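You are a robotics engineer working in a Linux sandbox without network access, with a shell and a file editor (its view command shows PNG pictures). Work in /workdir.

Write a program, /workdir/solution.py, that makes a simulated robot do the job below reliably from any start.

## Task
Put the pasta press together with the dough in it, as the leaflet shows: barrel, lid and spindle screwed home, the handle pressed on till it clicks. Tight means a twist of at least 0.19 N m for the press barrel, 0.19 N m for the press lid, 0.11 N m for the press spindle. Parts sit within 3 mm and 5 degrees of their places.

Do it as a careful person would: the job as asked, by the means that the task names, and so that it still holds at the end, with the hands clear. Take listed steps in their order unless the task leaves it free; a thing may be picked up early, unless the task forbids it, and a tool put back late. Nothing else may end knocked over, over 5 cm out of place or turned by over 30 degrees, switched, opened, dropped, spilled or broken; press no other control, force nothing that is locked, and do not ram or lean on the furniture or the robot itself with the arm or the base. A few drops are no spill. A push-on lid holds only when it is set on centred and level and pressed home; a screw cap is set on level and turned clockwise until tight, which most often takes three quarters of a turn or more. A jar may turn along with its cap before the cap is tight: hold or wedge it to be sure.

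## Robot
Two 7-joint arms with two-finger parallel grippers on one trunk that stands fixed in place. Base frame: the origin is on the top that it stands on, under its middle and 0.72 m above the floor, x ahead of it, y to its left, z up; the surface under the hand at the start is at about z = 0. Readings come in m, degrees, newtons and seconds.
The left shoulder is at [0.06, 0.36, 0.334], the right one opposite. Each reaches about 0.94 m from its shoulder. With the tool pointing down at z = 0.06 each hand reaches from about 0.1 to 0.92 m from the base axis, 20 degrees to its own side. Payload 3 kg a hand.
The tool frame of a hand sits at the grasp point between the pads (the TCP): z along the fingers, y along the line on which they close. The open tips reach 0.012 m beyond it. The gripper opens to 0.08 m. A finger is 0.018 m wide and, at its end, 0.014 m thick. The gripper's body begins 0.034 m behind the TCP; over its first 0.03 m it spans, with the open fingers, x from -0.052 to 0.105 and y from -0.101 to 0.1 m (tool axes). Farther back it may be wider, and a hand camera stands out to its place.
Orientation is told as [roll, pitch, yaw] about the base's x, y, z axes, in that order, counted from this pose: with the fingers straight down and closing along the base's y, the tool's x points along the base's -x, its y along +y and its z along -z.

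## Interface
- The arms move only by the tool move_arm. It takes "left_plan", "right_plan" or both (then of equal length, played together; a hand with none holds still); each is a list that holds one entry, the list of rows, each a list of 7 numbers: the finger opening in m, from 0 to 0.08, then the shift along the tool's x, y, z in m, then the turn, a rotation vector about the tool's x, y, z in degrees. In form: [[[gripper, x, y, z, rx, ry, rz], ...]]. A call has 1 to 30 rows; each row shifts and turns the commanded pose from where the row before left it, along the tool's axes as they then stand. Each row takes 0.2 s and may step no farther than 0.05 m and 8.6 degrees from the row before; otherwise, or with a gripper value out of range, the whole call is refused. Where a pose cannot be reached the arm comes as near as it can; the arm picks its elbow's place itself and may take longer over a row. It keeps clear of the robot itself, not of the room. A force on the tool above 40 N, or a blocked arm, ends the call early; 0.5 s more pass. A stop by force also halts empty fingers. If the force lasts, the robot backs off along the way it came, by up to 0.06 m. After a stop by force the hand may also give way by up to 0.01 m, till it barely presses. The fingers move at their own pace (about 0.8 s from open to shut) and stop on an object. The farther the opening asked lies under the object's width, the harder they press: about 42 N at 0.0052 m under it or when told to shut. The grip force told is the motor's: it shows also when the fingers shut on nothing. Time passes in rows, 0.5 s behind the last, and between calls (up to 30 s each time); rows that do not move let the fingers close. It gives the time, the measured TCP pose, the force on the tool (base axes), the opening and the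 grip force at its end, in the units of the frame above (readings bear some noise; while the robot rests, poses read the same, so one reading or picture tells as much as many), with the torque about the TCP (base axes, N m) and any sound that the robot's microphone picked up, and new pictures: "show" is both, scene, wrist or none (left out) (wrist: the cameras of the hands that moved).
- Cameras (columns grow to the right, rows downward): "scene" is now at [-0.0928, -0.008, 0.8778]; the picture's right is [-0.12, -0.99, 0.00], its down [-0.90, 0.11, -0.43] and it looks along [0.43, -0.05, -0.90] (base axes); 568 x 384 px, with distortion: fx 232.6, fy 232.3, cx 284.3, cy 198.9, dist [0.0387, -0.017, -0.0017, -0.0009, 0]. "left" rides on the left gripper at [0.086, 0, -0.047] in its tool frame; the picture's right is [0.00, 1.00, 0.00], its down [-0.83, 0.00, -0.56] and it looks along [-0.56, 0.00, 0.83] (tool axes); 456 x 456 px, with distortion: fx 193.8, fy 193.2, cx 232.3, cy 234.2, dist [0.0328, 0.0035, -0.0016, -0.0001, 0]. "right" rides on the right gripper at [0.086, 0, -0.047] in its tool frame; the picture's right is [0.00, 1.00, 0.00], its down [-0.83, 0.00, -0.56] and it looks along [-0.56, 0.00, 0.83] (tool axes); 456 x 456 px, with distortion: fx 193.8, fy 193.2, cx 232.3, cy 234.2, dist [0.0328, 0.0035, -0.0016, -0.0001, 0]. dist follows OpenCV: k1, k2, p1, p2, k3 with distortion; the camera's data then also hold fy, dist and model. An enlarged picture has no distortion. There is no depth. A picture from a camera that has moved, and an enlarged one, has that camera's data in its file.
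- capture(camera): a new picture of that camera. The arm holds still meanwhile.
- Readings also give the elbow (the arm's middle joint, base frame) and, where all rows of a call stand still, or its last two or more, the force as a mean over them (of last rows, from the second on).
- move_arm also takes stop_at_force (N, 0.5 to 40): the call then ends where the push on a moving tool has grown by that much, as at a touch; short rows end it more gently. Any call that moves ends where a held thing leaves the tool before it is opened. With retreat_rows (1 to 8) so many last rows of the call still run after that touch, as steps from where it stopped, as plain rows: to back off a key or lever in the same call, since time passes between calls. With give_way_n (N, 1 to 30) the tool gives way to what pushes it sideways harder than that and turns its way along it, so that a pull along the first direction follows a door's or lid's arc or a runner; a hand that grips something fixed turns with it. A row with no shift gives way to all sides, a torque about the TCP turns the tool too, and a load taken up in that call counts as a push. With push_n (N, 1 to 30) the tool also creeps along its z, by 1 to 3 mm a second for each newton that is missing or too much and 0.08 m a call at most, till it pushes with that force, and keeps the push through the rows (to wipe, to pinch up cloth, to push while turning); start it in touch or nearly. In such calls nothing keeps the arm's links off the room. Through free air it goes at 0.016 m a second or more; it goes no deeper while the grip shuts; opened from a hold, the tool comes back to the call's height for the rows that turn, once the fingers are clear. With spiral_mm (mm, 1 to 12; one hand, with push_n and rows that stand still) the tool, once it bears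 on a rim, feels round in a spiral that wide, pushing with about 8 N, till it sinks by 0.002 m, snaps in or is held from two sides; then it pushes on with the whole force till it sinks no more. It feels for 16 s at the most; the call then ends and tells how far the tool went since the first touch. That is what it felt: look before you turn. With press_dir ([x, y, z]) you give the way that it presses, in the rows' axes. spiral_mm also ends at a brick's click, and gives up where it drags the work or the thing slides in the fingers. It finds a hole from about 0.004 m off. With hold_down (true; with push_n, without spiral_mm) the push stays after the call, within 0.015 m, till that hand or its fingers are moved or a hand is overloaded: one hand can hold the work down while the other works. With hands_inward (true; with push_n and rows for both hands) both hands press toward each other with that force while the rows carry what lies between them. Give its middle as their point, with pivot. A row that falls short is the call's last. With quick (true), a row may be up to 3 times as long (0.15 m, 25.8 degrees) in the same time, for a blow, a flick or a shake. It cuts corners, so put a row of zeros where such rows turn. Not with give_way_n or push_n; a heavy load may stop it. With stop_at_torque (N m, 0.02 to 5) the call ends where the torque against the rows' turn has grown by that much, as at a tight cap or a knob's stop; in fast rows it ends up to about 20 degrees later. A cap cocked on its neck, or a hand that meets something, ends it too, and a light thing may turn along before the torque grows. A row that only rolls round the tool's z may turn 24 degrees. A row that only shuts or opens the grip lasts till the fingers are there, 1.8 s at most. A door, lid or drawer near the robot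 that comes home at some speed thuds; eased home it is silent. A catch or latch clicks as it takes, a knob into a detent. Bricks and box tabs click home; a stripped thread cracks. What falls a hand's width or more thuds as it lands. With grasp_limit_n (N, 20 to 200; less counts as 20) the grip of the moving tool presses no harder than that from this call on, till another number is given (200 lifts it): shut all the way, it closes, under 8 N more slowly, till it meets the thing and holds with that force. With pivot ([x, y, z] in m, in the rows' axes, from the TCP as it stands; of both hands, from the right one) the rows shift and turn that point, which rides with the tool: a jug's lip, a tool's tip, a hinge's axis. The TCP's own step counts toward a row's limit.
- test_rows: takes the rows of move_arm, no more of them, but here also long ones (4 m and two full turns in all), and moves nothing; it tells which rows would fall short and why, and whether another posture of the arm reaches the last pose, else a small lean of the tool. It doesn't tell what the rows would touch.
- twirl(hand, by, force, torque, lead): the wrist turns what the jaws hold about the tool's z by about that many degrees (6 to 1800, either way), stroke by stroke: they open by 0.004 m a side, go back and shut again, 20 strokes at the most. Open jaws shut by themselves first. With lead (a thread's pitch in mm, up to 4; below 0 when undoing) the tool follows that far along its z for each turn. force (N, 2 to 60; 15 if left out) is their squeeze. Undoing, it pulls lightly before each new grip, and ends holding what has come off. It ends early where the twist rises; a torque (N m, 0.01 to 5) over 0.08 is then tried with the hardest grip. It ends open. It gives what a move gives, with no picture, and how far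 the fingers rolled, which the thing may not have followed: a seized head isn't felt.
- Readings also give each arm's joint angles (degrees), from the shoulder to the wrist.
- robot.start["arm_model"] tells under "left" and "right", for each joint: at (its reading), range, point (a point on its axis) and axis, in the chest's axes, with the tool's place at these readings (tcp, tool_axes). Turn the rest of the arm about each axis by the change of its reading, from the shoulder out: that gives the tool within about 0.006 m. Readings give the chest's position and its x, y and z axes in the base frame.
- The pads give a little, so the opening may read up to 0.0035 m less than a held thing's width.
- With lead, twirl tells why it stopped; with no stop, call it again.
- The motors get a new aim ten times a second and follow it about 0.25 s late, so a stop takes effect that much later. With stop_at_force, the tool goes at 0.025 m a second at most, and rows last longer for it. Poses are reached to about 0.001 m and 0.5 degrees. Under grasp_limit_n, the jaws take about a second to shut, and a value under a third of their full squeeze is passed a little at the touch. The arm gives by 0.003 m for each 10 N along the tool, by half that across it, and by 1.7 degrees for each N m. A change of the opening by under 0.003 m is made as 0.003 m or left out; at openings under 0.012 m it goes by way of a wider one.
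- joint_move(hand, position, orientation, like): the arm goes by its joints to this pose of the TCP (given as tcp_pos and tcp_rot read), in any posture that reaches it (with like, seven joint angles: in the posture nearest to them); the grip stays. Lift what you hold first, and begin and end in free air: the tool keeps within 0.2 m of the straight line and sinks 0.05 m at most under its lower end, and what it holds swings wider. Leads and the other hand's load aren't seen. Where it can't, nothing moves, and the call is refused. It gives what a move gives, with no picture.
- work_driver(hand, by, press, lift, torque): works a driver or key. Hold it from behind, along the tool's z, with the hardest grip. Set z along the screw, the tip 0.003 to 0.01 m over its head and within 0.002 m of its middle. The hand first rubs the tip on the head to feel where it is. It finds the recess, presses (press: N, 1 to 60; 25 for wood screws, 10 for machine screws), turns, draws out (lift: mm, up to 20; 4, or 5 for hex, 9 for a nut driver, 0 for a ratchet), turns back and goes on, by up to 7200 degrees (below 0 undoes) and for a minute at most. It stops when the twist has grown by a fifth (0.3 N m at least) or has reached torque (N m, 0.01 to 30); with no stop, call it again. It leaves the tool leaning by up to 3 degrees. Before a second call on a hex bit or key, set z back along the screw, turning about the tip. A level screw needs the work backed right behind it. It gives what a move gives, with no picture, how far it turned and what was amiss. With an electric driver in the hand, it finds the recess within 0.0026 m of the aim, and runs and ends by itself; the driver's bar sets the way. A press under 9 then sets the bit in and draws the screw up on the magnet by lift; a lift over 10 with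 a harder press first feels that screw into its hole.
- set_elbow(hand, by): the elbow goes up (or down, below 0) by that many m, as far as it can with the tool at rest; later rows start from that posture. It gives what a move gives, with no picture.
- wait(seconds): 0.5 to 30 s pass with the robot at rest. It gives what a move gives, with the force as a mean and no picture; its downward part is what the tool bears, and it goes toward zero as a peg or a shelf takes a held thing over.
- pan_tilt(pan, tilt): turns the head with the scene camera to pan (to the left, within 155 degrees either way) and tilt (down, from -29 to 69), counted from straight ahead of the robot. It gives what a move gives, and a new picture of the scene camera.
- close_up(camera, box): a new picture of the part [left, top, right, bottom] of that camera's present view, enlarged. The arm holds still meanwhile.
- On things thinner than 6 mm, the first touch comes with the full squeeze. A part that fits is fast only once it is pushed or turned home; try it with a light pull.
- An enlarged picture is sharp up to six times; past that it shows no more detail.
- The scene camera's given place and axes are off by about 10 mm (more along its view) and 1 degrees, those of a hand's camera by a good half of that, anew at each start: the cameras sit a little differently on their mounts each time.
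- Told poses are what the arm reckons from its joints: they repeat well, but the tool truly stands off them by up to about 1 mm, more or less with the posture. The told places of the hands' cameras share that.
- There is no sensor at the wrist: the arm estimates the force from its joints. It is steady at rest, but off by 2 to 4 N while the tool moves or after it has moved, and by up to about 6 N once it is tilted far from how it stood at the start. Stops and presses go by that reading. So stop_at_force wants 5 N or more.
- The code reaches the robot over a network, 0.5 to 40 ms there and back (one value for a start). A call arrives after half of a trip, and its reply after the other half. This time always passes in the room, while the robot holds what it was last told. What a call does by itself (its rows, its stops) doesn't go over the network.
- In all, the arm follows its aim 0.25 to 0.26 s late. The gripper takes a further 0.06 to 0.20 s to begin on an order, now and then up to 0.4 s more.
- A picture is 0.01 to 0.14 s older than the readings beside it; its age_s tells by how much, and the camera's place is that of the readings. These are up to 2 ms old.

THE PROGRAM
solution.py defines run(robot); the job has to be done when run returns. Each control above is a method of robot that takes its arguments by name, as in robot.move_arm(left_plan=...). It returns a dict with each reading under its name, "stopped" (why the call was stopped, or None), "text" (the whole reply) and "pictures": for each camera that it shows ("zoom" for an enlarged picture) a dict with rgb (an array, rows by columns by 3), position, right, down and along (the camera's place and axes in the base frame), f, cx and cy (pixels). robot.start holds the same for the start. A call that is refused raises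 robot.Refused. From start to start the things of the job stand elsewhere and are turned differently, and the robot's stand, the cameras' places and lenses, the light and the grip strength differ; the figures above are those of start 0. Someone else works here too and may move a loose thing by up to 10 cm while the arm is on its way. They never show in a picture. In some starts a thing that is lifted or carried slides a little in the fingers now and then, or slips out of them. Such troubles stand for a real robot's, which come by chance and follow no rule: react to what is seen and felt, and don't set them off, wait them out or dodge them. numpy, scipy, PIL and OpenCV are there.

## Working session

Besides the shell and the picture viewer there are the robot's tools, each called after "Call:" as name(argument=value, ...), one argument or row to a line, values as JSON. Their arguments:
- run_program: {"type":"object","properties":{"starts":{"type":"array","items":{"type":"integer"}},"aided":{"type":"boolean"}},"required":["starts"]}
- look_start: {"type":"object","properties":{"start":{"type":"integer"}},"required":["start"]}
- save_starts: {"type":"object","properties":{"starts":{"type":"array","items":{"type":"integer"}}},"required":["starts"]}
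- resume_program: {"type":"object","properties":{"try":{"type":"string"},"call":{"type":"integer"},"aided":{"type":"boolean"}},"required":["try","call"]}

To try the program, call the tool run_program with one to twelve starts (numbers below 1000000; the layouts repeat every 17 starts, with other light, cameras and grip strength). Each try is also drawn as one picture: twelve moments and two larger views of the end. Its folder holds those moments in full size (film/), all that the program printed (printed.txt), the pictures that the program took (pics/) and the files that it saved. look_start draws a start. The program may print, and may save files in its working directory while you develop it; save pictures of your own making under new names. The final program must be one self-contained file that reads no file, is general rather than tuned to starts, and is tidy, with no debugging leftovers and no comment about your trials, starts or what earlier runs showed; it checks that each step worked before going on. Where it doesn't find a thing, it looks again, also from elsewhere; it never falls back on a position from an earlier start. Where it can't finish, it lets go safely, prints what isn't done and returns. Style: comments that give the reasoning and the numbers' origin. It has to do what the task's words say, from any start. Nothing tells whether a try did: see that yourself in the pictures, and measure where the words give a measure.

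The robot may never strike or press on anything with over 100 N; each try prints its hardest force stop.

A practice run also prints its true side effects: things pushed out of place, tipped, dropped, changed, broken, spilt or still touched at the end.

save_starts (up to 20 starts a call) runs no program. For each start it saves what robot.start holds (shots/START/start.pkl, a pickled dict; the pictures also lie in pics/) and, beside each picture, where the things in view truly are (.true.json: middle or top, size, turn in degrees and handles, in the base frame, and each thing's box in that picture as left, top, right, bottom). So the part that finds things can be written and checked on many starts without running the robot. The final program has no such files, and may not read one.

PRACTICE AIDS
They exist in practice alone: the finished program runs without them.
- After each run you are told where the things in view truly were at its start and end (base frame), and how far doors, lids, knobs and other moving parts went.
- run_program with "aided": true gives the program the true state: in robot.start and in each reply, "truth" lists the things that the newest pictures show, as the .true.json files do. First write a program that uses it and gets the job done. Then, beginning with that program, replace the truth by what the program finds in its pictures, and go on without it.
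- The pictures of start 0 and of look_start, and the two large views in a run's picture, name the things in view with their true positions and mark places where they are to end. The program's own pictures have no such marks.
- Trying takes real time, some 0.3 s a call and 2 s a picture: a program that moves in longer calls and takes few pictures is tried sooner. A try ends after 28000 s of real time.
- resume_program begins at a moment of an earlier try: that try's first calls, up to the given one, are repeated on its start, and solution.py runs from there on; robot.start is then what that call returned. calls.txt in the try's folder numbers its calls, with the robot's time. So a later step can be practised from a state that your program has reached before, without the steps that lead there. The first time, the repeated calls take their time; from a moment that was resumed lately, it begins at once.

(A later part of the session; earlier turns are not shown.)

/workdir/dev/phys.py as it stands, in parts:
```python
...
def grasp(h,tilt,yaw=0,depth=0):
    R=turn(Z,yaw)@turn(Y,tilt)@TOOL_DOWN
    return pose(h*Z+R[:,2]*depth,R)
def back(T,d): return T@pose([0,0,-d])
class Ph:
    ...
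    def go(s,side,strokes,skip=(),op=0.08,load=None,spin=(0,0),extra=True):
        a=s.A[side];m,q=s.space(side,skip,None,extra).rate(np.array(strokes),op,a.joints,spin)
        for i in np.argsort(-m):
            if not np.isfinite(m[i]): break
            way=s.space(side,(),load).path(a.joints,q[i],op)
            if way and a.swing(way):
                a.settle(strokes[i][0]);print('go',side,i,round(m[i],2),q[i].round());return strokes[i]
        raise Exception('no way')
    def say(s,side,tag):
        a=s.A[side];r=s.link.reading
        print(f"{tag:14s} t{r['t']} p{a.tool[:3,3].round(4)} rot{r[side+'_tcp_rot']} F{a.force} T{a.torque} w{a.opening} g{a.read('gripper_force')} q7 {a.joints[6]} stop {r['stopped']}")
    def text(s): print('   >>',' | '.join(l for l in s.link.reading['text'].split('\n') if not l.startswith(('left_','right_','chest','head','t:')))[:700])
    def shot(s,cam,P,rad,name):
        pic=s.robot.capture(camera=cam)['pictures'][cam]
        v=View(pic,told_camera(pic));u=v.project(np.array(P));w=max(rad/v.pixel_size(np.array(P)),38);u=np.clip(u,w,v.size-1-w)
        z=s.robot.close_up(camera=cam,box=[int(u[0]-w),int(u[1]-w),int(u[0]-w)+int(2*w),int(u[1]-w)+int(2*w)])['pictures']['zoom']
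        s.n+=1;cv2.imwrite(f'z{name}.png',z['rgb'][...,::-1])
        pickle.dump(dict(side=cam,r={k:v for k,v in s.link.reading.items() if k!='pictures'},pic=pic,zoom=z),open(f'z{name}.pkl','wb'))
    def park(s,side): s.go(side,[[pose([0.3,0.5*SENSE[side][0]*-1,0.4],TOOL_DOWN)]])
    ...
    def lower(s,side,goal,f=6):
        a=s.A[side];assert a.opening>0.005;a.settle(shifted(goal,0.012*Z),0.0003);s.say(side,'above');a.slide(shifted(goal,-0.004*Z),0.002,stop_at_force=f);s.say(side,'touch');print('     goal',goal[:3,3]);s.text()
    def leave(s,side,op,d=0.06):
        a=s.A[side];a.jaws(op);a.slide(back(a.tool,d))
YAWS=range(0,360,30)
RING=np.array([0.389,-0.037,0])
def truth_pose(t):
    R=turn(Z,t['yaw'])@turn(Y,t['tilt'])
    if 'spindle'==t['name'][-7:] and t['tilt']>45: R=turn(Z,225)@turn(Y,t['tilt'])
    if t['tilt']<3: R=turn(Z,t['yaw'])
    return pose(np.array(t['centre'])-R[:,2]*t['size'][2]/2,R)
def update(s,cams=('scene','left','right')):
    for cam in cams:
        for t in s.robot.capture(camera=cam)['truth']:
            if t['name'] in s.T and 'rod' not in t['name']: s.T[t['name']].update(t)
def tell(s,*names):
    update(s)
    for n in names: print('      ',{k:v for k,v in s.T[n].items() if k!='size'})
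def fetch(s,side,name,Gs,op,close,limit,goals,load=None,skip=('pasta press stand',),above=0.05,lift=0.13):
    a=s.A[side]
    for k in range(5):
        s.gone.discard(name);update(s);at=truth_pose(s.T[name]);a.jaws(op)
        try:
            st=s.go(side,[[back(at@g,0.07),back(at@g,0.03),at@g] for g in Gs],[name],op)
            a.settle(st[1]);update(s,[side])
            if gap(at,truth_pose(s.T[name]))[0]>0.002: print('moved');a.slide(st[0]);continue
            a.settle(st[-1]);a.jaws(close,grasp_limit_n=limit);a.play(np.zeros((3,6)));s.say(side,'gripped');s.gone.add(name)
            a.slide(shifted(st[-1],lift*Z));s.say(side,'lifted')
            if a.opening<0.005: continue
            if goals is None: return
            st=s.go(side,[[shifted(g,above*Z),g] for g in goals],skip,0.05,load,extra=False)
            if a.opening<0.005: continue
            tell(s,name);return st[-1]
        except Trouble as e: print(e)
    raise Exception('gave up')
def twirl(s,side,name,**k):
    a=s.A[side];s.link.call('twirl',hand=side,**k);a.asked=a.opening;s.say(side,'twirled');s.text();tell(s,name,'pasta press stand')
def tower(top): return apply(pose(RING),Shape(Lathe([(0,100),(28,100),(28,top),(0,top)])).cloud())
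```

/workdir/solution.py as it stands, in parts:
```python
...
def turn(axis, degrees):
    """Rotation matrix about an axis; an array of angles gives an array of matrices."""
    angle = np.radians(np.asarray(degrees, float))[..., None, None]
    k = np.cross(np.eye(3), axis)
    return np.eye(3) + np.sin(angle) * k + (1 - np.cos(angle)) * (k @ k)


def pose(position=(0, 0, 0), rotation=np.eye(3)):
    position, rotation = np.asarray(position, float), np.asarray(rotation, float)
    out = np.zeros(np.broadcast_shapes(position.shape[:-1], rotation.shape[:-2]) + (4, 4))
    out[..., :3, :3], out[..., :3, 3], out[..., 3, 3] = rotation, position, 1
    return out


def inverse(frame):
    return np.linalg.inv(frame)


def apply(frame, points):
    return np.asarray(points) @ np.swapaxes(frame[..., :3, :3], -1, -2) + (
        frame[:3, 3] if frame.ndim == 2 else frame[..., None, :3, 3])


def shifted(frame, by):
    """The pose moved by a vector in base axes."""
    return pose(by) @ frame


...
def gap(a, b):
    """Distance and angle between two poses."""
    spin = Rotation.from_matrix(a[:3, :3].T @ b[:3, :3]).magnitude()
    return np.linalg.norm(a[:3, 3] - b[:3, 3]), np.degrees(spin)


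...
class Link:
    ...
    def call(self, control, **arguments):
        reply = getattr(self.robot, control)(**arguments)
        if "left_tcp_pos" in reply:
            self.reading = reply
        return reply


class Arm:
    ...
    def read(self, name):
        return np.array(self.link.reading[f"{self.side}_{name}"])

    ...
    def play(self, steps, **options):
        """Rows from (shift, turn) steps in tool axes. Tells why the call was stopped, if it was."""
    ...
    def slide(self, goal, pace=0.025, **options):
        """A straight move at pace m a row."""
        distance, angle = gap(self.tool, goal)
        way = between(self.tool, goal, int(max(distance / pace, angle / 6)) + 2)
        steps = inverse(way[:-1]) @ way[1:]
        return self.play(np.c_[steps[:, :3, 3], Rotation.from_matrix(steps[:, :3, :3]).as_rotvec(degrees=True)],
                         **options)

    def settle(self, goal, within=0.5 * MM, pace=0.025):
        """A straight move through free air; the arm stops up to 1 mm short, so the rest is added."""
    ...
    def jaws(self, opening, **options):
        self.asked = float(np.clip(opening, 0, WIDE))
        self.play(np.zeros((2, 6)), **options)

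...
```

```bash
cd /workdir/dev; tail -9 ../runs/016_start0/calls.txt; cat > e2.py <<'E'
def run(robot):
    s=Ph(robot);T=s.T;R=s.A['right']
    s.say('right','begin')
    R.jaws(0,grasp_limit_n=200);s.link.call('wait',seconds=1);s.say('right','held')
    for k in range(12):
        R.play([[0,0,0,0,0,2 if k>3 else 1]]+[[0]*6]*3);s.say('right','step');update(s,['right']);print('      ',T['press barrel']['yaw'],T['pasta press stand']['yaw'],s.link.reading.get('sound'))
    R.play([[0,0,0,0,0,4]]*4,push_n=15);s.say('right','push');update(s,['right']);print('      ',T['press barrel']['yaw'],T['pasta press stand']['yaw'])
    print(s.link.reading['text'],list(s.link.reading))
    R.jaws(0.07);s.say('right','open');update(s,['right']);print('      ',T['press barrel']['yaw'],T['pasta press stand']['yaw'])
E
cat src/*.py truth0.py phys.py e2.py > ../solution.py
```

```text
104 162.2 s capture
105 175.5 s twirl
106 175.5 s capture
107 175.5 s capture
108 175.5 s capture
109 176.4 s move_arm
110 177.3 s move_arm
111 177.3 s capture
112 177.3 s close_up
```

Call:
resume_program(
  try="016_start0",
  call=106,
  aided=true,
)

```text
start 0: the program ran to its end; ended at 198 s after 30 calls; force stops 0; side effects: none; picture: runs/017_start0/film.png
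truly, at the start (base frame, m): pasta press stand middle [0.389, -0.037, 0.055], turned -11.0 degrees; bronze pasta die middle [0.307, 0.162, 0.008], turned 10.0 degrees; pasta dough middle [0.444, 0.216, 0.025], turned -94.0 degrees; press piston middle [0.247, 0.04, 0.013], turned 76.0 degrees; press barrel middle [0.184, 0.125, 0.026], turned 20.0 degrees; press lid middle [0.218, -0.228, 0.017], turned 100.0 degrees; press spindle middle [0.505, -0.192, 0.011], turned 117.0 degrees; press handle middle [0.179, -0.098, 0.01], turned 156.0 degrees; pasta press leaflet middle [0.643, 0.084, 0.118], turned -92.0 degrees; dough board middle [0.42, 0.16, 0.005], turned -86.0 degrees; drying rod middle [0.345, 0.269, 0.017], turned -90.0 degrees; drying rod middle [0.35, 0.309, 0.017], turned -90.0 degrees; spindle holder middle [0.36, -0.18, 0.018], turned -90.0 degrees; drying rod middle [0.348, 0.349, 0.017], turned -90.0 degrees; drying rod middle [0.355, 0.389, 0.017], turned -90.0 degrees; rod rest middle [0.35, 0.388, 0.01], turned -90.0 degrees
truly, at the end (base frame, m): pasta press stand middle [0.39, -0.036, 0.055], turned -15.0 degrees; pasta dough middle [0.444, 0.216, 0.025], turned -94.0 degrees; press piston middle [0.247, 0.04, 0.013], turned 76.0 degrees; press barrel middle [0.39, -0.036, 0.148], turned 25.0 degrees; press lid middle [0.218, -0.228, 0.017], turned 100.0 degrees; press spindle middle [0.505, -0.192, 0.011], turned 117.0 degrees; press handle middle [0.179, -0.098, 0.01], turned 156.0 degrees; spindle holder middle [0.36, -0.18, 0.018], turned -90.0 degrees; dough board middle [0.42, 0.16, 0.005], turned -86.0 degrees; pasta press leaflet middle [0.643, 0.084, 0.118], turned -92.0 degrees; drying rod middle [0.345, 0.269, 0.017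], turned -90.0 degrees; rack handle middle [0.209, -0.33, 0.045], turned 0.0 degrees; drying rod middle [0.35, 0.309, 0.017], turned -90.0 degrees; drying rod middle [0.353, 0.509, 0.017], turned -90.0 degrees; drying rod middle [0.346, 0.469, 0.017], turned -90.0 degrees; notched rail middle [0.322, -0.39, 0.036], turned -90.0 degrees
.7, 40.0] F[-3.3 -0.5  4.1] T[-0.08 -0.18  0.29] w0.0461 g39.3 q7 4.2 stop None
       28.0 -12.0 None
step           t189.2 p[ 0.3881 -0.0377  0.182 ] rot[0.0, -0.7, 38.9] F[-5.2 -3.3  3.9] T[-0.05 -0.19  0.61] w0.0461 g38.8 q7 5.4 stop None
       28.0 -12.0 None
step           t190.6 p[ 0.3882 -0.0375  0.182 ] rot[0.0, -0.6, 37.7] F[-4.4 -3.1  3.7] T[-0.06 -0.13  1.08] w0.0464 g40.1 q7 6.6 stop None
       28.0 -12.0 None
step           t191.9 p[ 0.3883 -0.0375  0.1821] rot[0.0, -0.6, 36.4] F[-4.  -1.   2.4] T[ 0.01 -0.16  1.38] w0.0464 g40.3 q7 7.9 stop None
       27.0 -13.0 None
step           t193.2 p[ 0.3887 -0.037   0.1824] rot[0.0, -0.6, 33.6] F[-3.1  1.8  2.5] T[-0.06  0.01  1.03] w0.0467 g41.3 q7 10.8 stop None
       27.0 -13.0 None
step           t194.5 p[ 0.3887 -0.0369  0.1827] rot[0.0, -0.7, 31.6] F[-2.8 -1.2  4. ] T[-0.04 -0.17  1.22] w0.0467 g42.3 q7 12.8 stop None
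       26.0 -13.0 None
push           t195.8 p[ 0.3878 -0.0365  0.1824] rot[0.0, -0.9, 14.2] F[-8.8 -0.2 16.3] T[-0.3  -0.31  0.34] w0.0461 g39.6 q7 30.7 stop None
       25.0 -15.0
t: 195.8
left_tcp_pos: [0.2997, 0.5003, 0.3999]
left_tcp_rot: [0.2, 0.0, -0.1]
left_ft_force: [1.5, 0.6, -0.3]
left_wrist_torque: [0.09, -0.04, 0.04]
left_gripper_width: 0.08
left_gripper_force: 0.1
left_joint angles: [-27.0, -53.1, -2.4, 152.7, -2.1, 80.3, -28.2]
left_elbow: [-0.122, 0.2709, 0.59]
right_tcp_pos: [0.3878, -0.0365, 0.1824]
right_tcp_rot: [0.0, -0.9, 14.2]
right_ft_force: [-8.8, -0.2, 16.3]
right_wrist_torque: [-0.3, -0.31, 0.34]
right_gripper_width: 0.0461
right_gripper_force: 39.6
right_joint angles: [23.7, -0.8, 21.0, 144.9, -0.2, 35.1, 30.7]
right_elbow: [0.115, -0.3041, 0.6509]
right joints allow a turn about the tool's z of: [80.0, -230.0]
chest position: [0.0001, 0.0001, 0.3339]
chest axes: [[1.0, 0.0, 0.0002], [0.0, 1.0, 0.0], [-0.0002, 0.0, 1.0]]
head pan, tilt: [-6.8, 64.6] ['stopped', 'text', 't', 'left_tcp_pos', 'left_tcp_rot', 'left_ft_force', 'left_wrist_torque', 'left_gripper_width', 'left_gripper_force', 'left_joint angles', 'left_elbow', 'right_tcp_pos', 'right_tcp_rot', 'right_ft_force', 'right_wrist_torque', 'right_gripper_width', 'right_gripper_force', 'right_joint angles', 'right_elbow', "right joints allow a turn about the tool's z of", 'chest position', 'chest axes', 'head pan, tilt', 'truth', 'pictures']
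open           t197.5 p[ 0.3877 -0.0365  0.1824] rot[0.0, -0.9, 14.2] F[-0.7  1.1  1.4] T[-0.16 -0.14  0.05] w0.0702 g0.0 q7 30.8 stop None
       25.0 -15.0
```

```bash
cd /workdir; cat runs/017_start0/printed.txt
```

```text
begin          t175.5 p[ 0.389  -0.037   0.1819] rot[0.0, -0.7, 49.7] F[-2.3 -0.3  1.5] T[-0.03 -0.29  0.08] w0.0708 g0.0 q7 -5.6 stop None
held           t178.8 p[ 0.389  -0.037   0.1819] rot[0.0, -0.7, 49.7] F[-2.4 -0.3  1.6] T[-0.01 -0.27  0.  ] w0.0467 g42.9 q7 -5.6 stop None
step           t180.1 p[ 0.389  -0.037   0.1819] rot[0.0, -0.7, 49.2] F[-3.  -1.1  2.1] T[ 0.05 -0.36  0.36] w0.0467 g41.9 q7 -5.1 stop None
       32.0 -12.0 None
step           t181.4 p[ 0.389  -0.037   0.1819] rot[0.0, -0.7, 48.2] F[-2.6 -1.   2. ] T[ 0.02 -0.37  0.26] w0.0467 g42.1 q7 -4.1 stop None
       31.0 -12.0 None
step           t182.7 p[ 0.389  -0.037   0.1819] rot[0.0, -0.7, 47.2] F[-2.4 -1.   2.3] T[ 0.06 -0.28  0.33] w0.0467 g42.5 q7 -3.0 stop None
       30.0 -12.0 None
step           t184.0 p[ 0.389  -0.037   0.1819] rot[0.0, -0.7, 46.2] F[-1.9 -0.4  2.7] T[-0.04 -0.25  0.28] w0.0467 g41.8 q7 -2.0 stop None
       29.0 -12.0 None
step           t185.3 p[ 0.389  -0.037   0.1819] rot[0.0, -0.7, 45.5] F[-1.4 -0.8  3.4] T[-0.04 -0.21  1.03] w0.0467 g41.7 q7 -1.4 stop None
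       28.0 -12.0 None
step           t186.6 p[ 0.3891 -0.0369  0.1821] rot[0.0, -0.7, 43.1] F[-0.6  0.1  3.3] T[-0.06 -0.17  0.73] w0.0467 g41.3 q7 1.1 stop None
       28.0 -12.0 None
step           t187.9 p[ 0.3886 -0.0373  0.1822] rot[-0.1, -0.7, 40.0] F[-3.3 -0.5  4.1] T[-0.08 -0.18  0.29] w0.0461 g39.3 q7 4.2 stop None
       28.0 -12.0 None
step           t189.2 p[ 0.3881 -0.0377  0.182 ] rot[0.0, -0.7, 38.9] F[-5.2 -3.3  3.9] T[-0.05 -0.19  0.61] w0.0461 g38.8 q7 5.4 stop None
       28.0 -12.0 None
step           t190.6 p[ 0.3882 -0.0375  0.182 ] rot[0.0, -0.6, 37.7] F[-4.4 -3.1  3.7] T[-0.06 -0.13  1.08] w0.0464 g40.1 q7 6.6 stop None
       28.0 -12.0 None
step           t191.9 p[ 0.3883 -0.0375  0.1821] rot[0.0, -0.6, 36.4] F[-4.  -1.   2.4] T[ 0.01 -0.16  1.38] w0.0464 g40.3 q7 7.9 stop None
       27.0 -13.0 None
step           t193.2 p[ 0.3887 -0.037   0.1824] rot[0.0, -0.6, 33.6] F[-3.1  1.8  2.5] T[-0.06  0.01  1.03] w0.0467 g41.3 q7 10.8 stop None
       27.0 -13.0 None
step           t194.5 p[ 0.3887 -0.0369  0.1827] rot[0.0, -0.7, 31.6] F[-2.8 -1.2  4. ] T[-0.04 -0.17  1.22] w0.0467 g42.3 q7 12.8 stop None
       26.0 -13.0 None
push           t195.8 p[ 0.3878 -0.0365  0.1824] rot[0.0, -0.9, 14.2] F[-8.8 -0.2 16.3] T[-0.3  -0.31  0.34] w0.0461 g39.6 q7 30.7 stop None
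       25.0 -15.0
t: 195.8
left_tcp_pos: [0.2997, 0.5003, 0.3999]
left_tcp_rot: [0.2, 0.0, -0.1]
left_ft_force: [1.5, 0.6, -0.3]
left_wrist_torque: [0.09, -0.04, 0.04]
left_gripper_width: 0.08
left_gripper_force: 0.1
left_joint angles: [-27.0, -53.1, -2.4, 152.7, -2.1, 80.3, -28.2]
left_elbow: [-0.122, 0.2709, 0.59]
right_tcp_pos: [0.3878, -0.0365, 0.1824]
right_tcp_rot: [0.0, -0.9, 14.2]
right_ft_force: [-8.8, -0.2, 16.3]
right_wrist_torque: [-0.3, -0.31, 0.34]
right_gripper_width: 0.0461
right_gripper_force: 39.6
right_joint angles: [23.7, -0.8, 21.0, 144.9, -0.2, 35.1, 30.7]
right_elbow: [0.115, -0.3041, 0.6509]
right joints allow a turn about the tool's z of: [80.0, -230.0]
chest position: [0.0001, 0.0001, 0.3339]
chest axes: [[1.0, 0.0, 0.0002], [0.0, 1.0, 0.0], [-0.0002, 0.0, 1.0]]
head pan, tilt: [-6.8, 64.6] ['stopped', 'text', 't', 'left_tcp_pos', 'left_tcp_rot', 'left_ft_force', 'left_wrist_torque', 'left_gripper_width', 'left_gripper_force', 'left_joint angles', 'left_elbow', 'right_tcp_pos', 'right_tcp_rot', 'right_ft_force', 'right_wrist_torque', 'right_gripper_width', 'right_gripper_force', 'right_joint angles', 'right_elbow', "right joints allow a turn about the tool's z of", 'chest position', 'chest axes', 'head pan, tilt', 'truth', 'pictures']
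open           t197.5 p[ 0.3877 -0.0365  0.1824] rot[0.0, -0.9, 14.2] F[-0.7  1.1  1.4] T[-0.16 -0.14  0.05] w0.0702 g0.0 q7 30.8 stop None
       25.0 -15.0
```

```bash
cd /workdir/dev; cat > e2.py <<'E'
def run(robot):
    s=Ph(robot);T=s.T;R=s.A['right'];s.gone|={'bronze pasta die','press barrel'};s.extra=tower(195)
    R.jaws(0.05);update(s);name='pasta dough'
    for k in range(3):
        at=truth_pose(T[name]);Gs=[at@grasp(0.047,0,y) for y in YAWS]
        st=s.go('right',[[back(g,0.06),g] for g in Gs],[name],0.05);update(s)
        if gap(at,truth_pose(T[name]))[0]<0.002: break
    R.settle(st[1])
    for w in (0.041,0.037,0.034,0.031):
        R.jaws(w);s.link.call('wait',seconds=0.5);s.say('right',f'ask {w}');s.shot('right',R.tool[:3,3]-0.01*Z,0.04,f'dough{w}')
    R.slide(shifted(R.tool,0.01*Z));s.say('right','lifted');tell(s,name)
    R.slide(shifted(R.tool,0.1*Z));s.say('right','lifted');tell(s,name);s.gone.add(name)
    goals=[pose(RING+0.1615*Z)@grasp(0.047,0,y) for y in YAWS]
    g=s.go('right',[[shifted(g,0.05*Z),g] for g in goals],[],0.05,np.array([[0,0,0.03,0.025]]),extra=False)[-1]
    s.shot('right',RING+0.22*Z,0.06,'dough_over')
    R.settle(g,pace=0.01);s.say('right','in');R.jaws(0.045);s.text();s.leave('right',0.045);tell(s,name)
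    s.shot('right',RING+0.18*Z,0.04,'dough_in')
    Gs=[grasp(0.027,0,y) for y in YAWS]
    g=fetch(s,'right','press piston',Gs,0.04,0,40,[pose(RING+0.183*Z)@g for g in Gs],lift=0.22)
    s.shot('right',RING+0.22*Z,0.05,'piston_over')
    s.lower('right',shifted(g,0.004*Z));R.jaws(0.03);s.text();s.leave('right',0.03);tell(s,'press piston',name)
    s.shot('right',RING+0.19*Z,0.04,'piston_in')
    Gs=[grasp(0.016,0,y) for y in YAWS]
    g=fetch(s,'right','press lid',Gs,0.08,0,40,[pose(RING+0.185*Z)@g for g in Gs],lift=0.22)
    s.shot('right',RING+0.22*Z,0.06,'lid_over')
    s.lower('right',g);tell(s,'press lid')
    twirl(s,'right','press lid',by=360,force=30,lead=2,torque=0.4)
    twirl(s,'right','press lid',by=1800,force=30,lead=2,torque=0.4)
    twirl(s,'right','press lid',by=360,force=30,lead=2,torque=0.4)
    s.leave('right',0.08,0.05);s.shot('right',RING+0.2*Z,0.05,'lid_home')
E
cat src/*.py truth0.py phys.py e2.py > ../solution.py
```

```text
(no output)
```

Call:
resume_program(
  try="016_start0",
  call=110,
  aided=true,
)

```text
start 0: the program ran to its end; ended at 372 s after 150 calls; force stops 0; side effects: none; picture: runs/018_start0/film.png
truly, at the start (base frame, m): pasta press stand middle [0.389, -0.037, 0.055], turned -11.0 degrees; bronze pasta die middle [0.307, 0.162, 0.008], turned 10.0 degrees; pasta dough middle [0.444, 0.216, 0.025], turned -94.0 degrees; press piston middle [0.247, 0.04, 0.013], turned 76.0 degrees; press barrel middle [0.184, 0.125, 0.026], turned 20.0 degrees; press lid middle [0.218, -0.228, 0.017], turned 100.0 degrees; press spindle middle [0.505, -0.192, 0.011], turned 117.0 degrees; press handle middle [0.179, -0.098, 0.01], turned 156.0 degrees; pasta press leaflet middle [0.643, 0.084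, 0.118], turned -92.0 degrees; dough board middle [0.42, 0.16, 0.005], turned -86.0 degrees; drying rod middle [0.345, 0.269, 0.017], turned -90.0 degrees; drying rod middle [0.35, 0.309, 0.017], turned -90.0 degrees; spindle holder middle [0.36, -0.18, 0.018], turned -90.0 degrees; drying rod middle [0.348, 0.349, 0.017], turned -90.0 degrees; drying rod middle [0.355, 0.389, 0.017], turned -90.0 degrees; rod rest middle [0.35, 0.388, 0.01], turned -90.0 degrees
truly, at the end (base frame, m): pasta press stand middle [0.389, -0.037, 0.055], turned -12.0 degrees; press barrel middle [0.389, -0.037, 0.148], turned 28.0 degrees; press lid middle [0.389, -0.037, 0.2], turned -94.0 degrees; press spindle middle [0.505, -0.192, 0.011], turned 117.0 degrees; press handle middle [0.179, -0.098, 0.01], turned 156.0 degrees; spindle holder middle [0.36, -0.18, 0.018], turned -90.0 degrees; dough board middle [0.42, 0.159, 0.005], turned -86.0 degrees; pasta press leaflet middle [0.643, 0.084, 0.118], turned -92.0 degrees; drying rod middle [0.345, 0.269, 0.017], turned -90.0 degrees; drying rod middle [0.353, 0.509, 0.017], turned -90.0 degrees; drying rod middle [0.346, 0.469, 0.017], turned -90.0 degrees; rack handle middle [0.209, -0.33, 0.045], turned 0.0 degrees; drying rod middle [0.351, 0.429, 0.017], turned -90.0 degrees; drying rod middle [0.355, 0.389, 0.017], turned -90.0 degrees; rod rest middle [0.35, 0.388, 0.01], turned -90.0 degrees; drying rod middle [0.348, 0.349, 0.017], turned -90.0 degrees
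way there; nothing moved
go right 2 -0.37 [ 35.  -9.  10. 141.   2.  47. -17.]
       {'name': 'press lid', 'centre': [0.389, -0.037, 0.252], 'yaw': -90.0, 'tilt': 0, 'foot_top_z': [0.235, 0.269]}
above          t265.8 p[ 0.3891 -0.0368  0.2129] rot[-0.2, 0.2, 59.9] F[-0.3  0.7 -0.9] T[ 0.02 -0.13  0.14] w0.0548 g42.5 q7 -16.0 stop None
touch          t267.4 p[ 0.3891 -0.0374  0.2059] rot[0.0, -0.2, 59.9] F[ 0.6  2.1 -0.4] T[-0.14 -0.08  0.  ] w0.0548 g41.8 q7 -16.3 stop stopped in row 5 (right hand): the force on the tool changed by as much as was asked; the commanded pose now lies on the row's line, as far along as the tool got
     goal [ 0.389 -0.037  0.201]
   >> right joints allow a turn about the tool's z of: [130.0, -190.0] | stopped in row 5 (right hand): the force on the tool changed by as much as was asked; the commanded pose now lies on the row's line, as far along as the tool got
       {'name': 'press lid', 'centre': [0.389, -0.037, 0.206], 'yaw': -90.0, 'tilt': 0, 'foot_top_z': [0.189, 0.223]}
twirled        t296.0 p[ 0.3893 -0.0367  0.2033] rot[-0.5, -0.2, 59.8] F[-1.5 -0.1  2. ] T[ 0.1  -0.22  0.04] w0.0702 g0.1 q7 -15.8 stop None
   >> fingers rolled: 360.0 | strokes: 4
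       {'name': 'press lid', 'centre': [0.389, -0.037, 0.204], 'yaw': -90.0, 'tilt': 0, 'foot_top_z': [0.187, 0.221]}
       {'name': 'pasta press stand', 'centre': [0.389, -0.037, 0.055], 'yaw': -12.0, 'tilt': 0, 'foot_top_z': [0.0, 0.11]}
twirled        t357.5 p[ 0.3891 -0.0368  0.1977] rot[0.0, 0.2, 97.0] F[1.9 0.6 1.9] T[-0.09  0.12  0.17] w0.0702 g0.0 q7 -53.2 stop the twist at the wrist rose to the torque asked for
   >> fingers rolled: 705.0 | strokes: 7 | stopped: the twist at the wrist rose to the torque asked for
       {'name': 'press lid', 'centre': [0.389, -0.037, 0.2], 'yaw': -94.0, 'tilt': 0, 'foot_top_z': [0.183, 0.217]}
       {'name': 'pasta press stand', 'centre': [0.389, -0.037, 0.055], 'yaw': -12.0, 'tilt': 0, 'foot_top_z': [0.0, 0.11]}
twirled        t369.5 p[ 0.389  -0.0364  0.1975] rot[0.0, 0.2, 96.7] F[0.9 0.2 3. ] T[-0.04  0.08  0.11] w0.0693 g0.0 q7 -52.9 stop the twist at the wrist rose to the torque asked for
   >> fingers rolled: 1.0 | strokes: 2 | stopped: the twist at the wrist rose to the torque asked for
       {'name': 'press lid', 'centre': [0.389, -0.037, 0.2], 'yaw': -94.0, 'tilt': 0, 'foot_top_z': [0.183, 0.217]}
       {'name': 'pasta press stand', 'centre': [0.389, -0.037, 0.055], 'yaw': -12.0, 'tilt': 0, 'foot_top_z': [0.0, 0.11]}
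```

```bash
cd /workdir; cut -c1-230 runs/018_start0/printed.txt
```

```text
go right 6 -0.13 [ 55.  41.   1.  93.  -1.  46. -29.]
ask 0.041      t187.3 p[0.4446 0.2167 0.0472] rot[0.4, 0.0, 85.7] F[-0.2 -0.3  1.8] T[ 0.02 -0.04  0.08] w0.0409 g0.0 q7 -28.0 stop None
ask 0.037      t189.2 p[0.4446 0.2167 0.0472] rot[0.4, 0.0, 85.7] F[-0.3 -0.5  1.6] T[ 0.05 -0.06  0.08] w0.0368 g0.1 q7 -28.0 stop None
ask 0.034      t191.2 p[0.4445 0.2167 0.0472] rot[0.4, 0.0, 85.7] F[-0.5 -0.5  1.7] T[ 0.06 -0.06  0.09] w0.0339 g0.2 q7 -28.0 stop None
ask 0.031      t193.3 p[0.4446 0.2168 0.0474] rot[0.3, 0.0, 85.8] F[0.1 0.1 2.5] T[ 0.06 -0.11  0.1 ] w0.0302 g4.1 q7 -27.9 stop None
lifted         t194.0 p[0.444  0.2162 0.0564] rot[0.4, 0.0, 85.7] F[ 0.  -0.5  0.1] T[ 0.09 -0.04  0.01] w0.0302 g4.3 q7 -27.9 stop None
       {'name': 'pasta dough', 'centre': [0.444, 0.216, 0.034], 'yaw': -94.0, 'tilt': 0, 'foot_top_z': [0.009, 0.059]}
lifted         t195.6 p[0.4439 0.2169 0.1563] rot[0.4, 0.0, 85.7] F[-0.9  1.4  0.7] T[-0.19 -0.14  0.01] w0.0302 g5.0 q7 -27.9 stop None
       {'name': 'pasta dough', 'centre': [0.444, 0.216, 0.134], 'yaw': -94.0, 'tilt': 0, 'foot_top_z': [0.109, 0.159]}
go right 2 -0.13 [ 54.  -9.  -9. 141.  -2.  48. -14.]
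in             t203.7 p[ 0.3893 -0.0365  0.2084] rot[0.0, 0.1, 59.9] F[-0.3  0.5  1.8] T[-0.06 -0.11  0.2 ] w0.0302 g5.3 q7 -14.9 stop None
   >> right joints allow a turn about the tool's z of: [130.0, -190.0]
       {'name': 'pasta dough', 'centre': [0.389, -0.035, 0.143], 'yaw': -120.0, 'tilt': 0, 'foot_top_z': [0.118, 0.168]}
go right 9 -0.38 [ 65.  10.   0. 149.  -0.  22.  79.]
gripped        t220.1 p[0.248  0.0404 0.0271] rot[0.3, 0.1, -13.7] F[-0.3  0.4  3.2] T[-0.18 -0.06  0.02] w0.0148 g42.1 q7 79.2 stop None
lifted         t222.4 p[0.2468 0.0393 0.2473] rot[-0.1, 0.0, -14.3] F[-0.4 -0.7  1.7] T[ 0.1  -0.19  0.07] w0.0148 g41.8 q7 78.6 stop None
go right 11 -0.08 [ 54.  -9.  -9. 141.  -2.  49.  76.]
       {'name': 'press piston', 'centre': [0.389, -0.037, 0.246], 'yaw': 60.0, 'tilt': 0, 'foot_top_z': [0.233, 0.259]}
above          t226.8 p[ 0.3893 -0.0376  0.2262] rot[-0.3, 0.1, -30.3] F[-0.3  0.9  4. ] T[-0.12 -0.06  0.14] w0.0148 g41.7 q7 75.2 stop None
touch          t229.1 p[ 0.3885 -0.037   0.2095] rot[0.1, 0.0, -29.9] F[0.3 1.6 1.5] T[-0.23  0.04  0.12] w0.0148 g42.5 q7 74.9 stop None
     goal [ 0.389 -0.037  0.214]
   >> right joints allow a turn about the tool's z of: [40.0, -280.0]
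   >> right joints allow a turn about the tool's z of: [40.0, -280.0]
       {'name': 'press piston', 'centre': [0.388, -0.037, 0.181], 'yaw': 60.0, 'tilt': 0, 'foot_top_z': [0.168, 0.194]}
       {'name': 'pasta dough', 'centre': [0.389, -0.035, 0.143], 'yaw': -120.0, 'tilt': 0, 'foot_top_z': [0.118, 0.168]}
go right 5 -2.71 [ -4.   7.  52. 160. 159. -16.  -2.]
gripped        t247.9 p[ 0.2184 -0.2278  0.0161] rot[-0.1, 0.1, -110.1] F[1.3 0.3 5.1] T[-0.02  0.01  0.17] w0.0548 g42.1 q7 24.4 stop None
lifted         t250.5 p[ 0.2183 -0.2282  0.1693] rot[-0.1, 0.1, -110.2] F[-0.3  0.3  0.7] T[ 0.04 -0.07  0.09] w0.0548 g42.0 q7 -8.6 stop None
REFUSED [-67.   8. 106. 156. 119. -16.  -8.] [-38.  -0.  68. 150.  82.   1. -15.] it found no way there; nothing moved
go right 2 -0.37 [ 35.  -9.  10. 141.   2.  47. -17.]
       {'name': 'press lid', 'centre': [0.389, -0.037, 0.252], 'yaw': -90.0, 'tilt': 0, 'foot_top_z': [0.235, 0.269]}
above          t265.8 p[ 0.3891 -0.0368  0.2129] rot[-0.2, 0.2, 59.9] F[-0.3  0.7 -0.9] T[ 0.02 -0.13  0.14] w0.0548 g42.5 q7 -16.0 stop None
touch          t267.4 p[ 0.3891 -0.0374  0.2059] rot[0.0, -0.2, 59.9] F[ 0.6  2.1 -0.4] T[-0.14 -0.08  0.  ] w0.0548 g41.8 q7 -16.3 stop stopped in row 5 (right hand): the force on the tool changed by as much as was asked; the com
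     goal [ 0.389 -0.037  0.201]
   >> right joints allow a turn about the tool's z of: [130.0, -190.0] | stopped in row 5 (right hand): the force on the tool changed by as much as was asked; the commanded pose now lies on the row's line, as far along as the tool
       {'name': 'press lid', 'centre': [0.389, -0.037, 0.206], 'yaw': -90.0, 'tilt': 0, 'foot_top_z': [0.189, 0.223]}
twirled        t296.0 p[ 0.3893 -0.0367  0.2033] rot[-0.5, -0.2, 59.8] F[-1.5 -0.1  2. ] T[ 0.1  -0.22  0.04] w0.0702 g0.1 q7 -15.8 stop None
   >> fingers rolled: 360.0 | strokes: 4
       {'name': 'press lid', 'centre': [0.389, -0.037, 0.204], 'yaw': -90.0, 'tilt': 0, 'foot_top_z': [0.187, 0.221]}
       {'name': 'pasta press stand', 'centre': [0.389, -0.037, 0.055], 'yaw': -12.0, 'tilt': 0, 'foot_top_z': [0.0, 0.11]}
twirled        t357.5 p[ 0.3891 -0.0368  0.1977] rot[0.0, 0.2, 97.0] F[1.9 0.6 1.9] T[-0.09  0.12  0.17] w0.0702 g0.0 q7 -53.2 stop the twist at the wrist rose to the torque asked for
   >> fingers rolled: 705.0 | strokes: 7 | stopped: the twist at the wrist rose to the torque asked for
       {'name': 'press lid', 'centre': [0.389, -0.037, 0.2], 'yaw': -94.0, 'tilt': 0, 'foot_top_z': [0.183, 0.217]}
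       {'name': 'pasta press stand', 'centre': [0.389, -0.037, 0.055], 'yaw': -12.0, 'tilt': 0, 'foot_top_z': [0.0, 0.11]}
twirled        t369.5 p[ 0.389  -0.0364  0.1975] rot[0.0, 0.2, 96.7] F[0.9 0.2 3. ] T[-0.04  0.08  0.11] w0.0693 g0.0 q7 -52.9 stop the twist at the wrist rose to the torque asked for
   >> fingers rolled: 1.0 | strokes: 2 | stopped: the twist at the wrist rose to the torque asked for
       {'name': 'press lid', 'centre': [0.389, -0.037, 0.2], 'yaw': -94.0, 'tilt': 0, 'foot_top_z': [0.183, 0.217]}
       {'name': 'pasta press stand', 'centre': [0.389, -0.037, 0.055], 'yaw': -12.0, 'tilt': 0, 'foot_top_z': [0.0, 0.11]}
```

```bash
cd /workdir/dev; tail -4 ../runs/018_start0/calls.txt; cat > e2.py <<'E'
def run(robot):
    s=Ph(robot);T=s.T;R=s.A['right'];s.gone|={'bronze pasta die','press barrel','pasta dough','press piston','press lid'};s.extra=tower(217)
    name='press spindle';update(s)
    H=np.array(T['spindle holder']['centre'])*[1,1,0]
    G=grasp(0.076,-60,0,-0.004)
    load=np.c_[apply(inverse(G),np.array([[0,0,z] for z in (0.005,0.025,0.05)])),[0.012]*3]
    g=fetch(s,'right',name,[G],0.045,0,40,[pose(H+0.036*Z,turn(Z,y))@G for y in YAWS],load,skip=['spindle holder'],above=0.03)
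    s.shot('right',H+0.07*Z,0.07,'sp_over')
    R.settle(shifted(g,0.005*Z),0.0003);s.shot('right',H+0.04*Z,0.03,'sp_near')
    R.slide(shifted(g,-0.036*Z),0.002,stop_at_force=6);s.say('right','down');tell(s,name)
    s.leave('right',0.045);tell(s,name);s.shot('right',H+0.06*Z,0.06,'sp_in')
E
cat src/*.py truth0.py phys.py e2.py > ../solution.py
```

```text
256 370.6 s move_arm
257 371.5 s move_arm
258 371.5 s capture
259 371.5 s close_up
```

Call:
resume_program(
  try="018_start0",
  call=257,
  aided=true,
)

```text
start 0: the program crashed; ended at 286 s after 7 calls; force stops 0; side effects: pp barrel is still touched; pp piston is still touched; picture: runs/019_start0/film.png
truly, at the start (base frame, m): pasta press stand middle [0.389, -0.037, 0.055], turned -11.0 degrees; bronze pasta die middle [0.307, 0.162, 0.008], turned 10.0 degrees; pasta dough middle [0.444, 0.216, 0.025], turned -94.0 degrees; press piston middle [0.247, 0.04, 0.013], turned 76.0 degrees; press barrel middle [0.184, 0.125, 0.026], turned 20.0 degrees; press lid middle [0.218, -0.228, 0.017], turned 100.0 degrees; press spindle middle [0.505, -0.192, 0.011], turned 117.0 degrees; press handle middle [0.179, -0.098, 0.01], turned 156.0 degrees; pasta press leaflet middle [0.643, 0.084, 0.118], turned -92.0 degrees; dough board middle [0.42, 0.16, 0.005], turned -86.0 degrees; drying rod middle [0.345, 0.269, 0.017], turned -90.0 degrees; drying rod middle [0.35, 0.309, 0.017], turned -90.0 degrees; spindle holder middle [0.36, -0.18, 0.018], turned -90.0 degrees; drying rod middle [0.348, 0.349, 0.017], turned -90.0 degrees; drying rod middle [0.355, 0.389, 0.017], turned -90.0 degrees; rod rest middle [0.35, 0.388, 0.01], turned -90.0 degrees
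truly, at the end (base frame, m): pasta press stand middle [0.388, -0.038, 0.092], turned -12.0 degrees; press piston middle [0.388, -0.038, 0.216], turned 60.0 degrees; press barrel middle [0.388, -0.038, 0.185], turned 32.0 degrees; press lid middle [0.219, -0.229, 0.017], turned 100.0 degrees; press spindle middle [0.505, -0.192, 0.011], turned 117.0 degrees; press handle middle [0.179, -0.098, 0.01], turned 156.0 degrees; spindle holder middle [0.36, -0.18, 0.018], turned -90.0 degrees; dough board middle [0.42, 0.159, 0.005], turned -86.0 degrees; pasta press leaflet middle [0.643, 0.084, 0.118], turned -92.0 degrees; drying rod middle [0.345, 0.269, 0.017], turned -90.0 degrees; drying rod middle [0.353, 0.509, 0.017], turned -90.0 degrees; drying rod middle [0.346, 0.469, 0.017], turned -90.0 degrees; rack handle middle [0.209, -0.33, 0.045], turned 0.0 degrees; drying rod middle [0.351, 0.429, 0.017], turned -90.0 degrees; drying rod middle [0.355, 0.389, 0.017], turned -90.0 degrees; rod rest middle [0.35, 0.388, 0.01], turned -90.0 degrees
Traceback (most recent call last):
  File "solution.py", line 839, in run
    g=fetch(s,'right',name,[G],0.045,0,40,[pose(H+0.036*Z,turn(Z,y))@G for y in YAWS],load,skip=['spindle holder'],above=0.03)
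  File "solution.py", line 818, in fetch
    st=s.go(side,[[back(at@g,0.07),back(at@g,0.03),at@g] for g in Gs],[name],op)
  File "solution.py", line 778, in go
    raise Exception('no way')
Exception: no way
```

```bash
cd /workdir/dev; cat > e4.py <<'E'
def early(s):
    T=s.T;R=s.A['right'];L=s.A['left']
    s.park('left')
    Gs=[grasp(0.016,0,y) for y in YAWS]
    g=fetch(s,'right','bronze pasta die',Gs,0.06,0,40,[pose(RING+0.106*Z)@g for g in Gs])
    s.lower('right',g);s.leave('right',0.06)
    G=grasp(0.075,-55)
    load=np.c_[apply(inverse(G),np.array([[0,0,z] for z in (0.02,0.05,0.08)])),[0.032]*3]
    g=fetch(s,'right','press barrel',[G],0.075,0,60,[pose(RING+0.1*Z,turn(Z,y))@G for y in YAWS],load,above=0.06)
    s.lower('right',shifted(g,0.004*Z));s.leave('right',0.07);s.extra=tower(201)
    Gs=[pose(RING+0.106*Z)@grasp(0.082,0,y) for y in YAWS]
    st=s.go('right',[[back(g,0.06),g] for g in Gs],[],0.065,spin=(-60,60),extra=False)
    R.settle(st[1]);twirl(s,'right','press barrel',by=1800,force=30,lead=2,torque=0.4);s.leave('right',0.07,0.05)
    Gs=[grasp(0.045,0,y) for y in YAWS];R.jaws(0.05)
    g=fetch(s,'right','pasta dough',Gs,0.05,0.0312,40,[pose(RING+0.1635*Z)@g for g in Gs],np.array([[0,0,0.03,0.025]]),lift=0.2)
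    R.settle(g,pace=0.01);s.leave('right',0.045)
    Gs=[grasp(0.026,0,y) for y in YAWS]
    g=fetch(s,'right','press piston',Gs,0.04,0,40,[pose(RING+0.183*Z)@g for g in Gs],lift=0.22)
    R.settle(g,pace=0.01);s.leave('right',0.03)
    Gs=[grasp(0.016,0,y) for y in YAWS]
    g=fetch(s,'right','press lid',Gs,0.08,0,40,[pose(RING+0.185*Z)@g for g in Gs],lift=0.12)
    s.lower('right',g);twirl(s,'right','press lid',by=1800,force=30,lead=2,torque=0.4);s.leave('right',0.08,0.05);s.extra=tower(217)
def spindle(s):
    T=s.T;R=s.A['right']
    name='press spindle';update(s)
    H=np.array(T['spindle holder']['centre'])*[1,1,0]
    G=grasp(0.076,-60,0,-0.004)
    load=np.c_[apply(inverse(G),np.array([[0,0,z] for z in (0.005,0.025,0.05)])),[0.012]*3]
    g=fetch(s,'right',name,[G],0.045,0,40,[pose(H+0.036*Z,turn(Z,y))@G for y in YAWS],load,skip=['spindle holder'],above=0.03)
    s.shot('right',H+0.07*Z,0.07,'sp_over')
    R.settle(shifted(g,0.005*Z),0.0003);s.shot('right',H+0.04*Z,0.03,'sp_near')
    R.slide(shifted(g,-0.036*Z),0.002,stop_at_force=6);s.say('right','down');tell(s,name)
    s.leave('right',0.045);tell(s,name);s.shot('right',H+0.06*Z,0.06,'sp_in')
def late(s):
    T=s.T;R=s.A['right'];name='press spindle'
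    Gs=[grasp(0.078,0,y) for y in YAWS]
    g=fetch(s,'right',name,Gs,0.045,0,40,[pose(RING+0.217*Z)@g for g in Gs],np.array([[0,0,z,0.01] for z in (.03,.05,.07)]),above=0.03,lift=0.1)
    s.shot('right',RING+0.25*Z,0.06,'sp_lid')
    s.lower('right',g);tell(s,name);s.shot('right',RING+0.22*Z,0.03,'sp_touch')
    twirl(s,'right',name,by=360,force=20,lead=4,torque=0.25)
    twirl(s,'right',name,by=1800,force=20,lead=4,torque=0.25)
    twirl(s,'right',name,by=1800,force=20,lead=4,torque=0.25)
    twirl(s,'right',name,by=360,force=20,lead=4,torque=0.25)
    s.leave('right',0.04,0.04);s.shot('right',RING+0.28*Z,0.03,'sp_home');s.shot('right',RING+0.25*Z,0.06,'sp_home2')
def run(robot):
    s=Ph(robot);early(s);spindle(s);late(s)
E
cat src/*.py truth0.py phys.py e4.py > ../solution.py
```

```text
(no output)
```

Call:
run_program(
  starts=[0],
  aided=true,
)

```text
start 0: the program crashed; ended at 56 s after 60 calls; force stops 0; side effects: none; picture: runs/020_start0/film.png
truly, at the start (base frame, m): pasta press stand middle [0.389, -0.037, 0.055], turned -11.0 degrees; bronze pasta die middle [0.307, 0.162, 0.008], turned 10.0 degrees; pasta dough middle [0.444, 0.216, 0.025], turned -94.0 degrees; press piston middle [0.247, 0.04, 0.013], turned 76.0 degrees; press barrel middle [0.184, 0.125, 0.026], turned 20.0 degrees; press lid middle [0.218, -0.228, 0.017], turned 100.0 degrees; press spindle middle [0.505, -0.192, 0.011], turned 117.0 degrees; press handle middle [0.179, -0.098, 0.01], turned 156.0 degrees; pasta press leaflet middle [0.643, 0.084, 0.118], turned -92.0 degrees; dough board middle [0.42, 0.16, 0.005], turned -86.0 degrees; drying rod middle [0.345, 0.269, 0.017], turned -90.0 degrees; drying rod middle [0.35, 0.309, 0.017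], turned -90.0 degrees; spindle holder middle [0.36, -0.18, 0.018], turned -90.0 degrees; drying rod middle [0.348, 0.349, 0.017], turned -90.0 degrees; drying rod middle [0.355, 0.389, 0.017], turned -90.0 degrees; rod rest middle [0.35, 0.388, 0.01], turned -90.0 degrees
truly, at the end (base frame, m): pasta press stand middle [0.389, -0.037, 0.055], turned -11.0 degrees; bronze pasta die middle [0.39, -0.037, 0.11], turned -1.0 degrees; pasta dough middle [0.444, 0.216, 0.025], turned -94.0 degrees; press piston middle [0.247, 0.04, 0.013], turned 76.0 degrees; press barrel middle [0.231, 0.162, 0.026], turned 116.0 degrees; press lid middle [0.218, -0.228, 0.017], turned 100.0 degrees; press spindle middle [0.505, -0.192, 0.011], turned 117.0 degrees; press handle middle [0.179, -0.098, 0.01], turned 156.0 degrees; spindle holder middle [0.36, -0.18, 0.018], turned -90.0 degrees; dough board middle [0.42, 0.16, 0.005], turned -86.0 degrees; pasta press leaflet middle [0.643, 0.084, 0.118], turned -92.0 degrees; drying rod middle [0.345, 0.269, 0.017], turned -90.0 degrees; rack handle middle [0.209, -0.33, 0.045], turned 0.0 degrees; drying rod middle [0.353, 0.509, 0.017], turned -90.0 degrees; drying rod middle [0.346, 0.469, 0.017], turned -90.0 degrees; drying rod middle [0.351, 0.429, 0.017], turned -90.0 degrees
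go left 0 -0.09 [-28. -53.  -1. 153.  -1.  80. -29.]
go right 5 -0.17 [ 64.  27.   1. 121.  -0.  32. -95.]
gripped        t17.2 p[0.3071 0.1618 0.0163] rot[0.0, 0.0, 160.0] F[ 0.5 -0.6  2.8] T[-0.01  0.    0.2 ] w0.0368 g42.1 q7 -94.0 stop None
lifted         t18.9 p[0.3062 0.162  0.1458] rot[0.1, 0.0, 160.0] F[ 0.6 -1.   0. ] T[ 0.13  0.06 -0.03] w0.0368 g42.1 q7 -94.6 stop None
go right 5 -0.39 [  96.    1.  -52.  145.    2.   35. -107.]
       {'name': 'bronze pasta die', 'centre': [0.389, -0.037, 0.163], 'yaw': 0.0, 'tilt': 0, 'foot_top_z': [0.155, 0.171]}
above          t24.1 p[ 0.3884 -0.0369  0.1329] rot[-0.1, 0.0, 149.9] F[-0.8  1.   0.6] T[-0.16 -0.16  0.05] w0.0368 g42.5 q7 -115.1 stop None
touch          t26.2 p[ 0.3905 -0.0369  0.1224] rot[0.4, 0.2, 150.5] F[0.4 0.1 2. ] T[-0.12  0.    0.01] w0.0368 g41.3 q7 -117.6 stop stopped in row 8 (right hand): the force on the tool changed by as much as was asked; the commanded pose now lies on the row's line, as far along as the tool got
     goal [ 0.389 -0.037  0.122]
   >> right joints allow a turn about the tool's z of: [270.0, -100.0] | stopped in row 8 (right hand): the force on the tool changed by as much as was asked; the commanded pose now lies on the row's line, as far along as the tool got
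go right 0 -0.43 [ 58.  37.   4. 104.  23.  70.  28.]
gripped        t44.7 p[0.2095 0.1344 0.0243] rot[0.1, 37.7, 20.0] F[-3.6 -1.6  3.4] T[ 0.06 -0.47 -0.18] w0.0467 g41.7 q7 27.4 stop None
lifted         t46.6 p[0.2102 0.1352 0.155 ] rot[-0.2, 38.5, 20.1] F[-1.1 -0.4  2.3] T[ 0.   -0.24 -0.11] w0.0368 g0.1 q7 32.1 stop stopped in row 6 (right hand): the held thing left the tool; the commanded pose is now the measured one
go right 7 -0.2 [  37.   26.    4.   99.    8.  109. -170.]
Traceback (most recent call last):
  File "solution.py", line 878, in run
    s=Ph(robot);early(s);spindle(s);late(s)
                ~~~~~^^^
  File "solution.py", line 841, in early
    g=fetch(s,'right','press barrel',[G],0.075,0,60,[pose(RING+0.1*Z,turn(Z,y))@G for y in YAWS],load,above=0.06)
  File "solution.py", line 818, in fetch
    st=s.go(side,[[back(at@g,0.07),back(at@g,0.03),at@g] for g in Gs],[name],op)
  File "solution.py", line 778, in go
    raise Exception('no way')
Exception: no way
```

```bash
cd /workdir; cut -c1-200 runs/020_start0/printed.txt | grep -v "joints allow" | tail -50
```

```text
go left 0 -0.09 [-28. -53.  -1. 153.  -1.  80. -29.]
go right 5 -0.17 [ 64.  27.   1. 121.  -0.  32. -95.]
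gripped        t17.2 p[0.3071 0.1618 0.0163] rot[0.0, 0.0, 160.0] F[ 0.5 -0.6  2.8] T[-0.01  0.    0.2 ] w0.0368 g42.1 q7 -94.0 stop None
lifted         t18.9 p[0.3062 0.162  0.1458] rot[0.1, 0.0, 160.0] F[ 0.6 -1.   0. ] T[ 0.13  0.06 -0.03] w0.0368 g42.1 q7 -94.6 stop None
go right 5 -0.39 [  96.    1.  -52.  145.    2.   35. -107.]
       {'name': 'bronze pasta die', 'centre': [0.389, -0.037, 0.163], 'yaw': 0.0, 'tilt': 0, 'foot_top_z': [0.155, 0.171]}
above          t24.1 p[ 0.3884 -0.0369  0.1329] rot[-0.1, 0.0, 149.9] F[-0.8  1.   0.6] T[-0.16 -0.16  0.05] w0.0368 g42.5 q7 -115.1 stop None
touch          t26.2 p[ 0.3905 -0.0369  0.1224] rot[0.4, 0.2, 150.5] F[0.4 0.1 2. ] T[-0.12  0.    0.01] w0.0368 g41.3 q7 -117.6 stop stopped in row 8 (right hand): the force on the tool changed by as
     goal [ 0.389 -0.037  0.122]
go right 0 -0.43 [ 58.  37.   4. 104.  23.  70.  28.]
gripped        t44.7 p[0.2095 0.1344 0.0243] rot[0.1, 37.7, 20.0] F[-3.6 -1.6  3.4] T[ 0.06 -0.47 -0.18] w0.0467 g41.7 q7 27.4 stop None
lifted         t46.6 p[0.2102 0.1352 0.155 ] rot[-0.2, 38.5, 20.1] F[-1.1 -0.4  2.3] T[ 0.   -0.24 -0.11] w0.0368 g0.1 q7 32.1 stop stopped in row 6 (right hand): the held thing left the tool; the com
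go right 7 -0.2 [  37.   26.    4.   99.    8.  109. -170.]
Traceback (most recent call last):
  File "solution.py", line 878, in run
    s=Ph(robot);early(s);spindle(s);late(s)
                ~~~~~^^^
  File "solution.py", line 841, in early
    g=fetch(s,'right','press barrel',[G],0.075,0,60,[pose(RING+0.1*Z,turn(Z,y))@G for y in YAWS],load,above=0.06)
  File "solution.py", line 818, in fetch
    st=s.go(side,[[back(at@g,0.07),back(at@g,0.03),at@g] for g in Gs],[name],op)
  File "solution.py", line 778, in go
    raise Exception('no way')
Exception: no way
```

```bash
cd /workdir/dev; python3 - <<'E'
s=open('phys.py').read()
s=s.replace("            if a.opening<0.005: continue\n            if goals","            s.link.call('wait',seconds=0.5)\n            if a.opening<0.005: continue\n            if goals")
open('phys.py','w').write(s)
E
cat src/*.py truth0.py phys.py e4.py > ../solution.py
```

```text
(no output)
```

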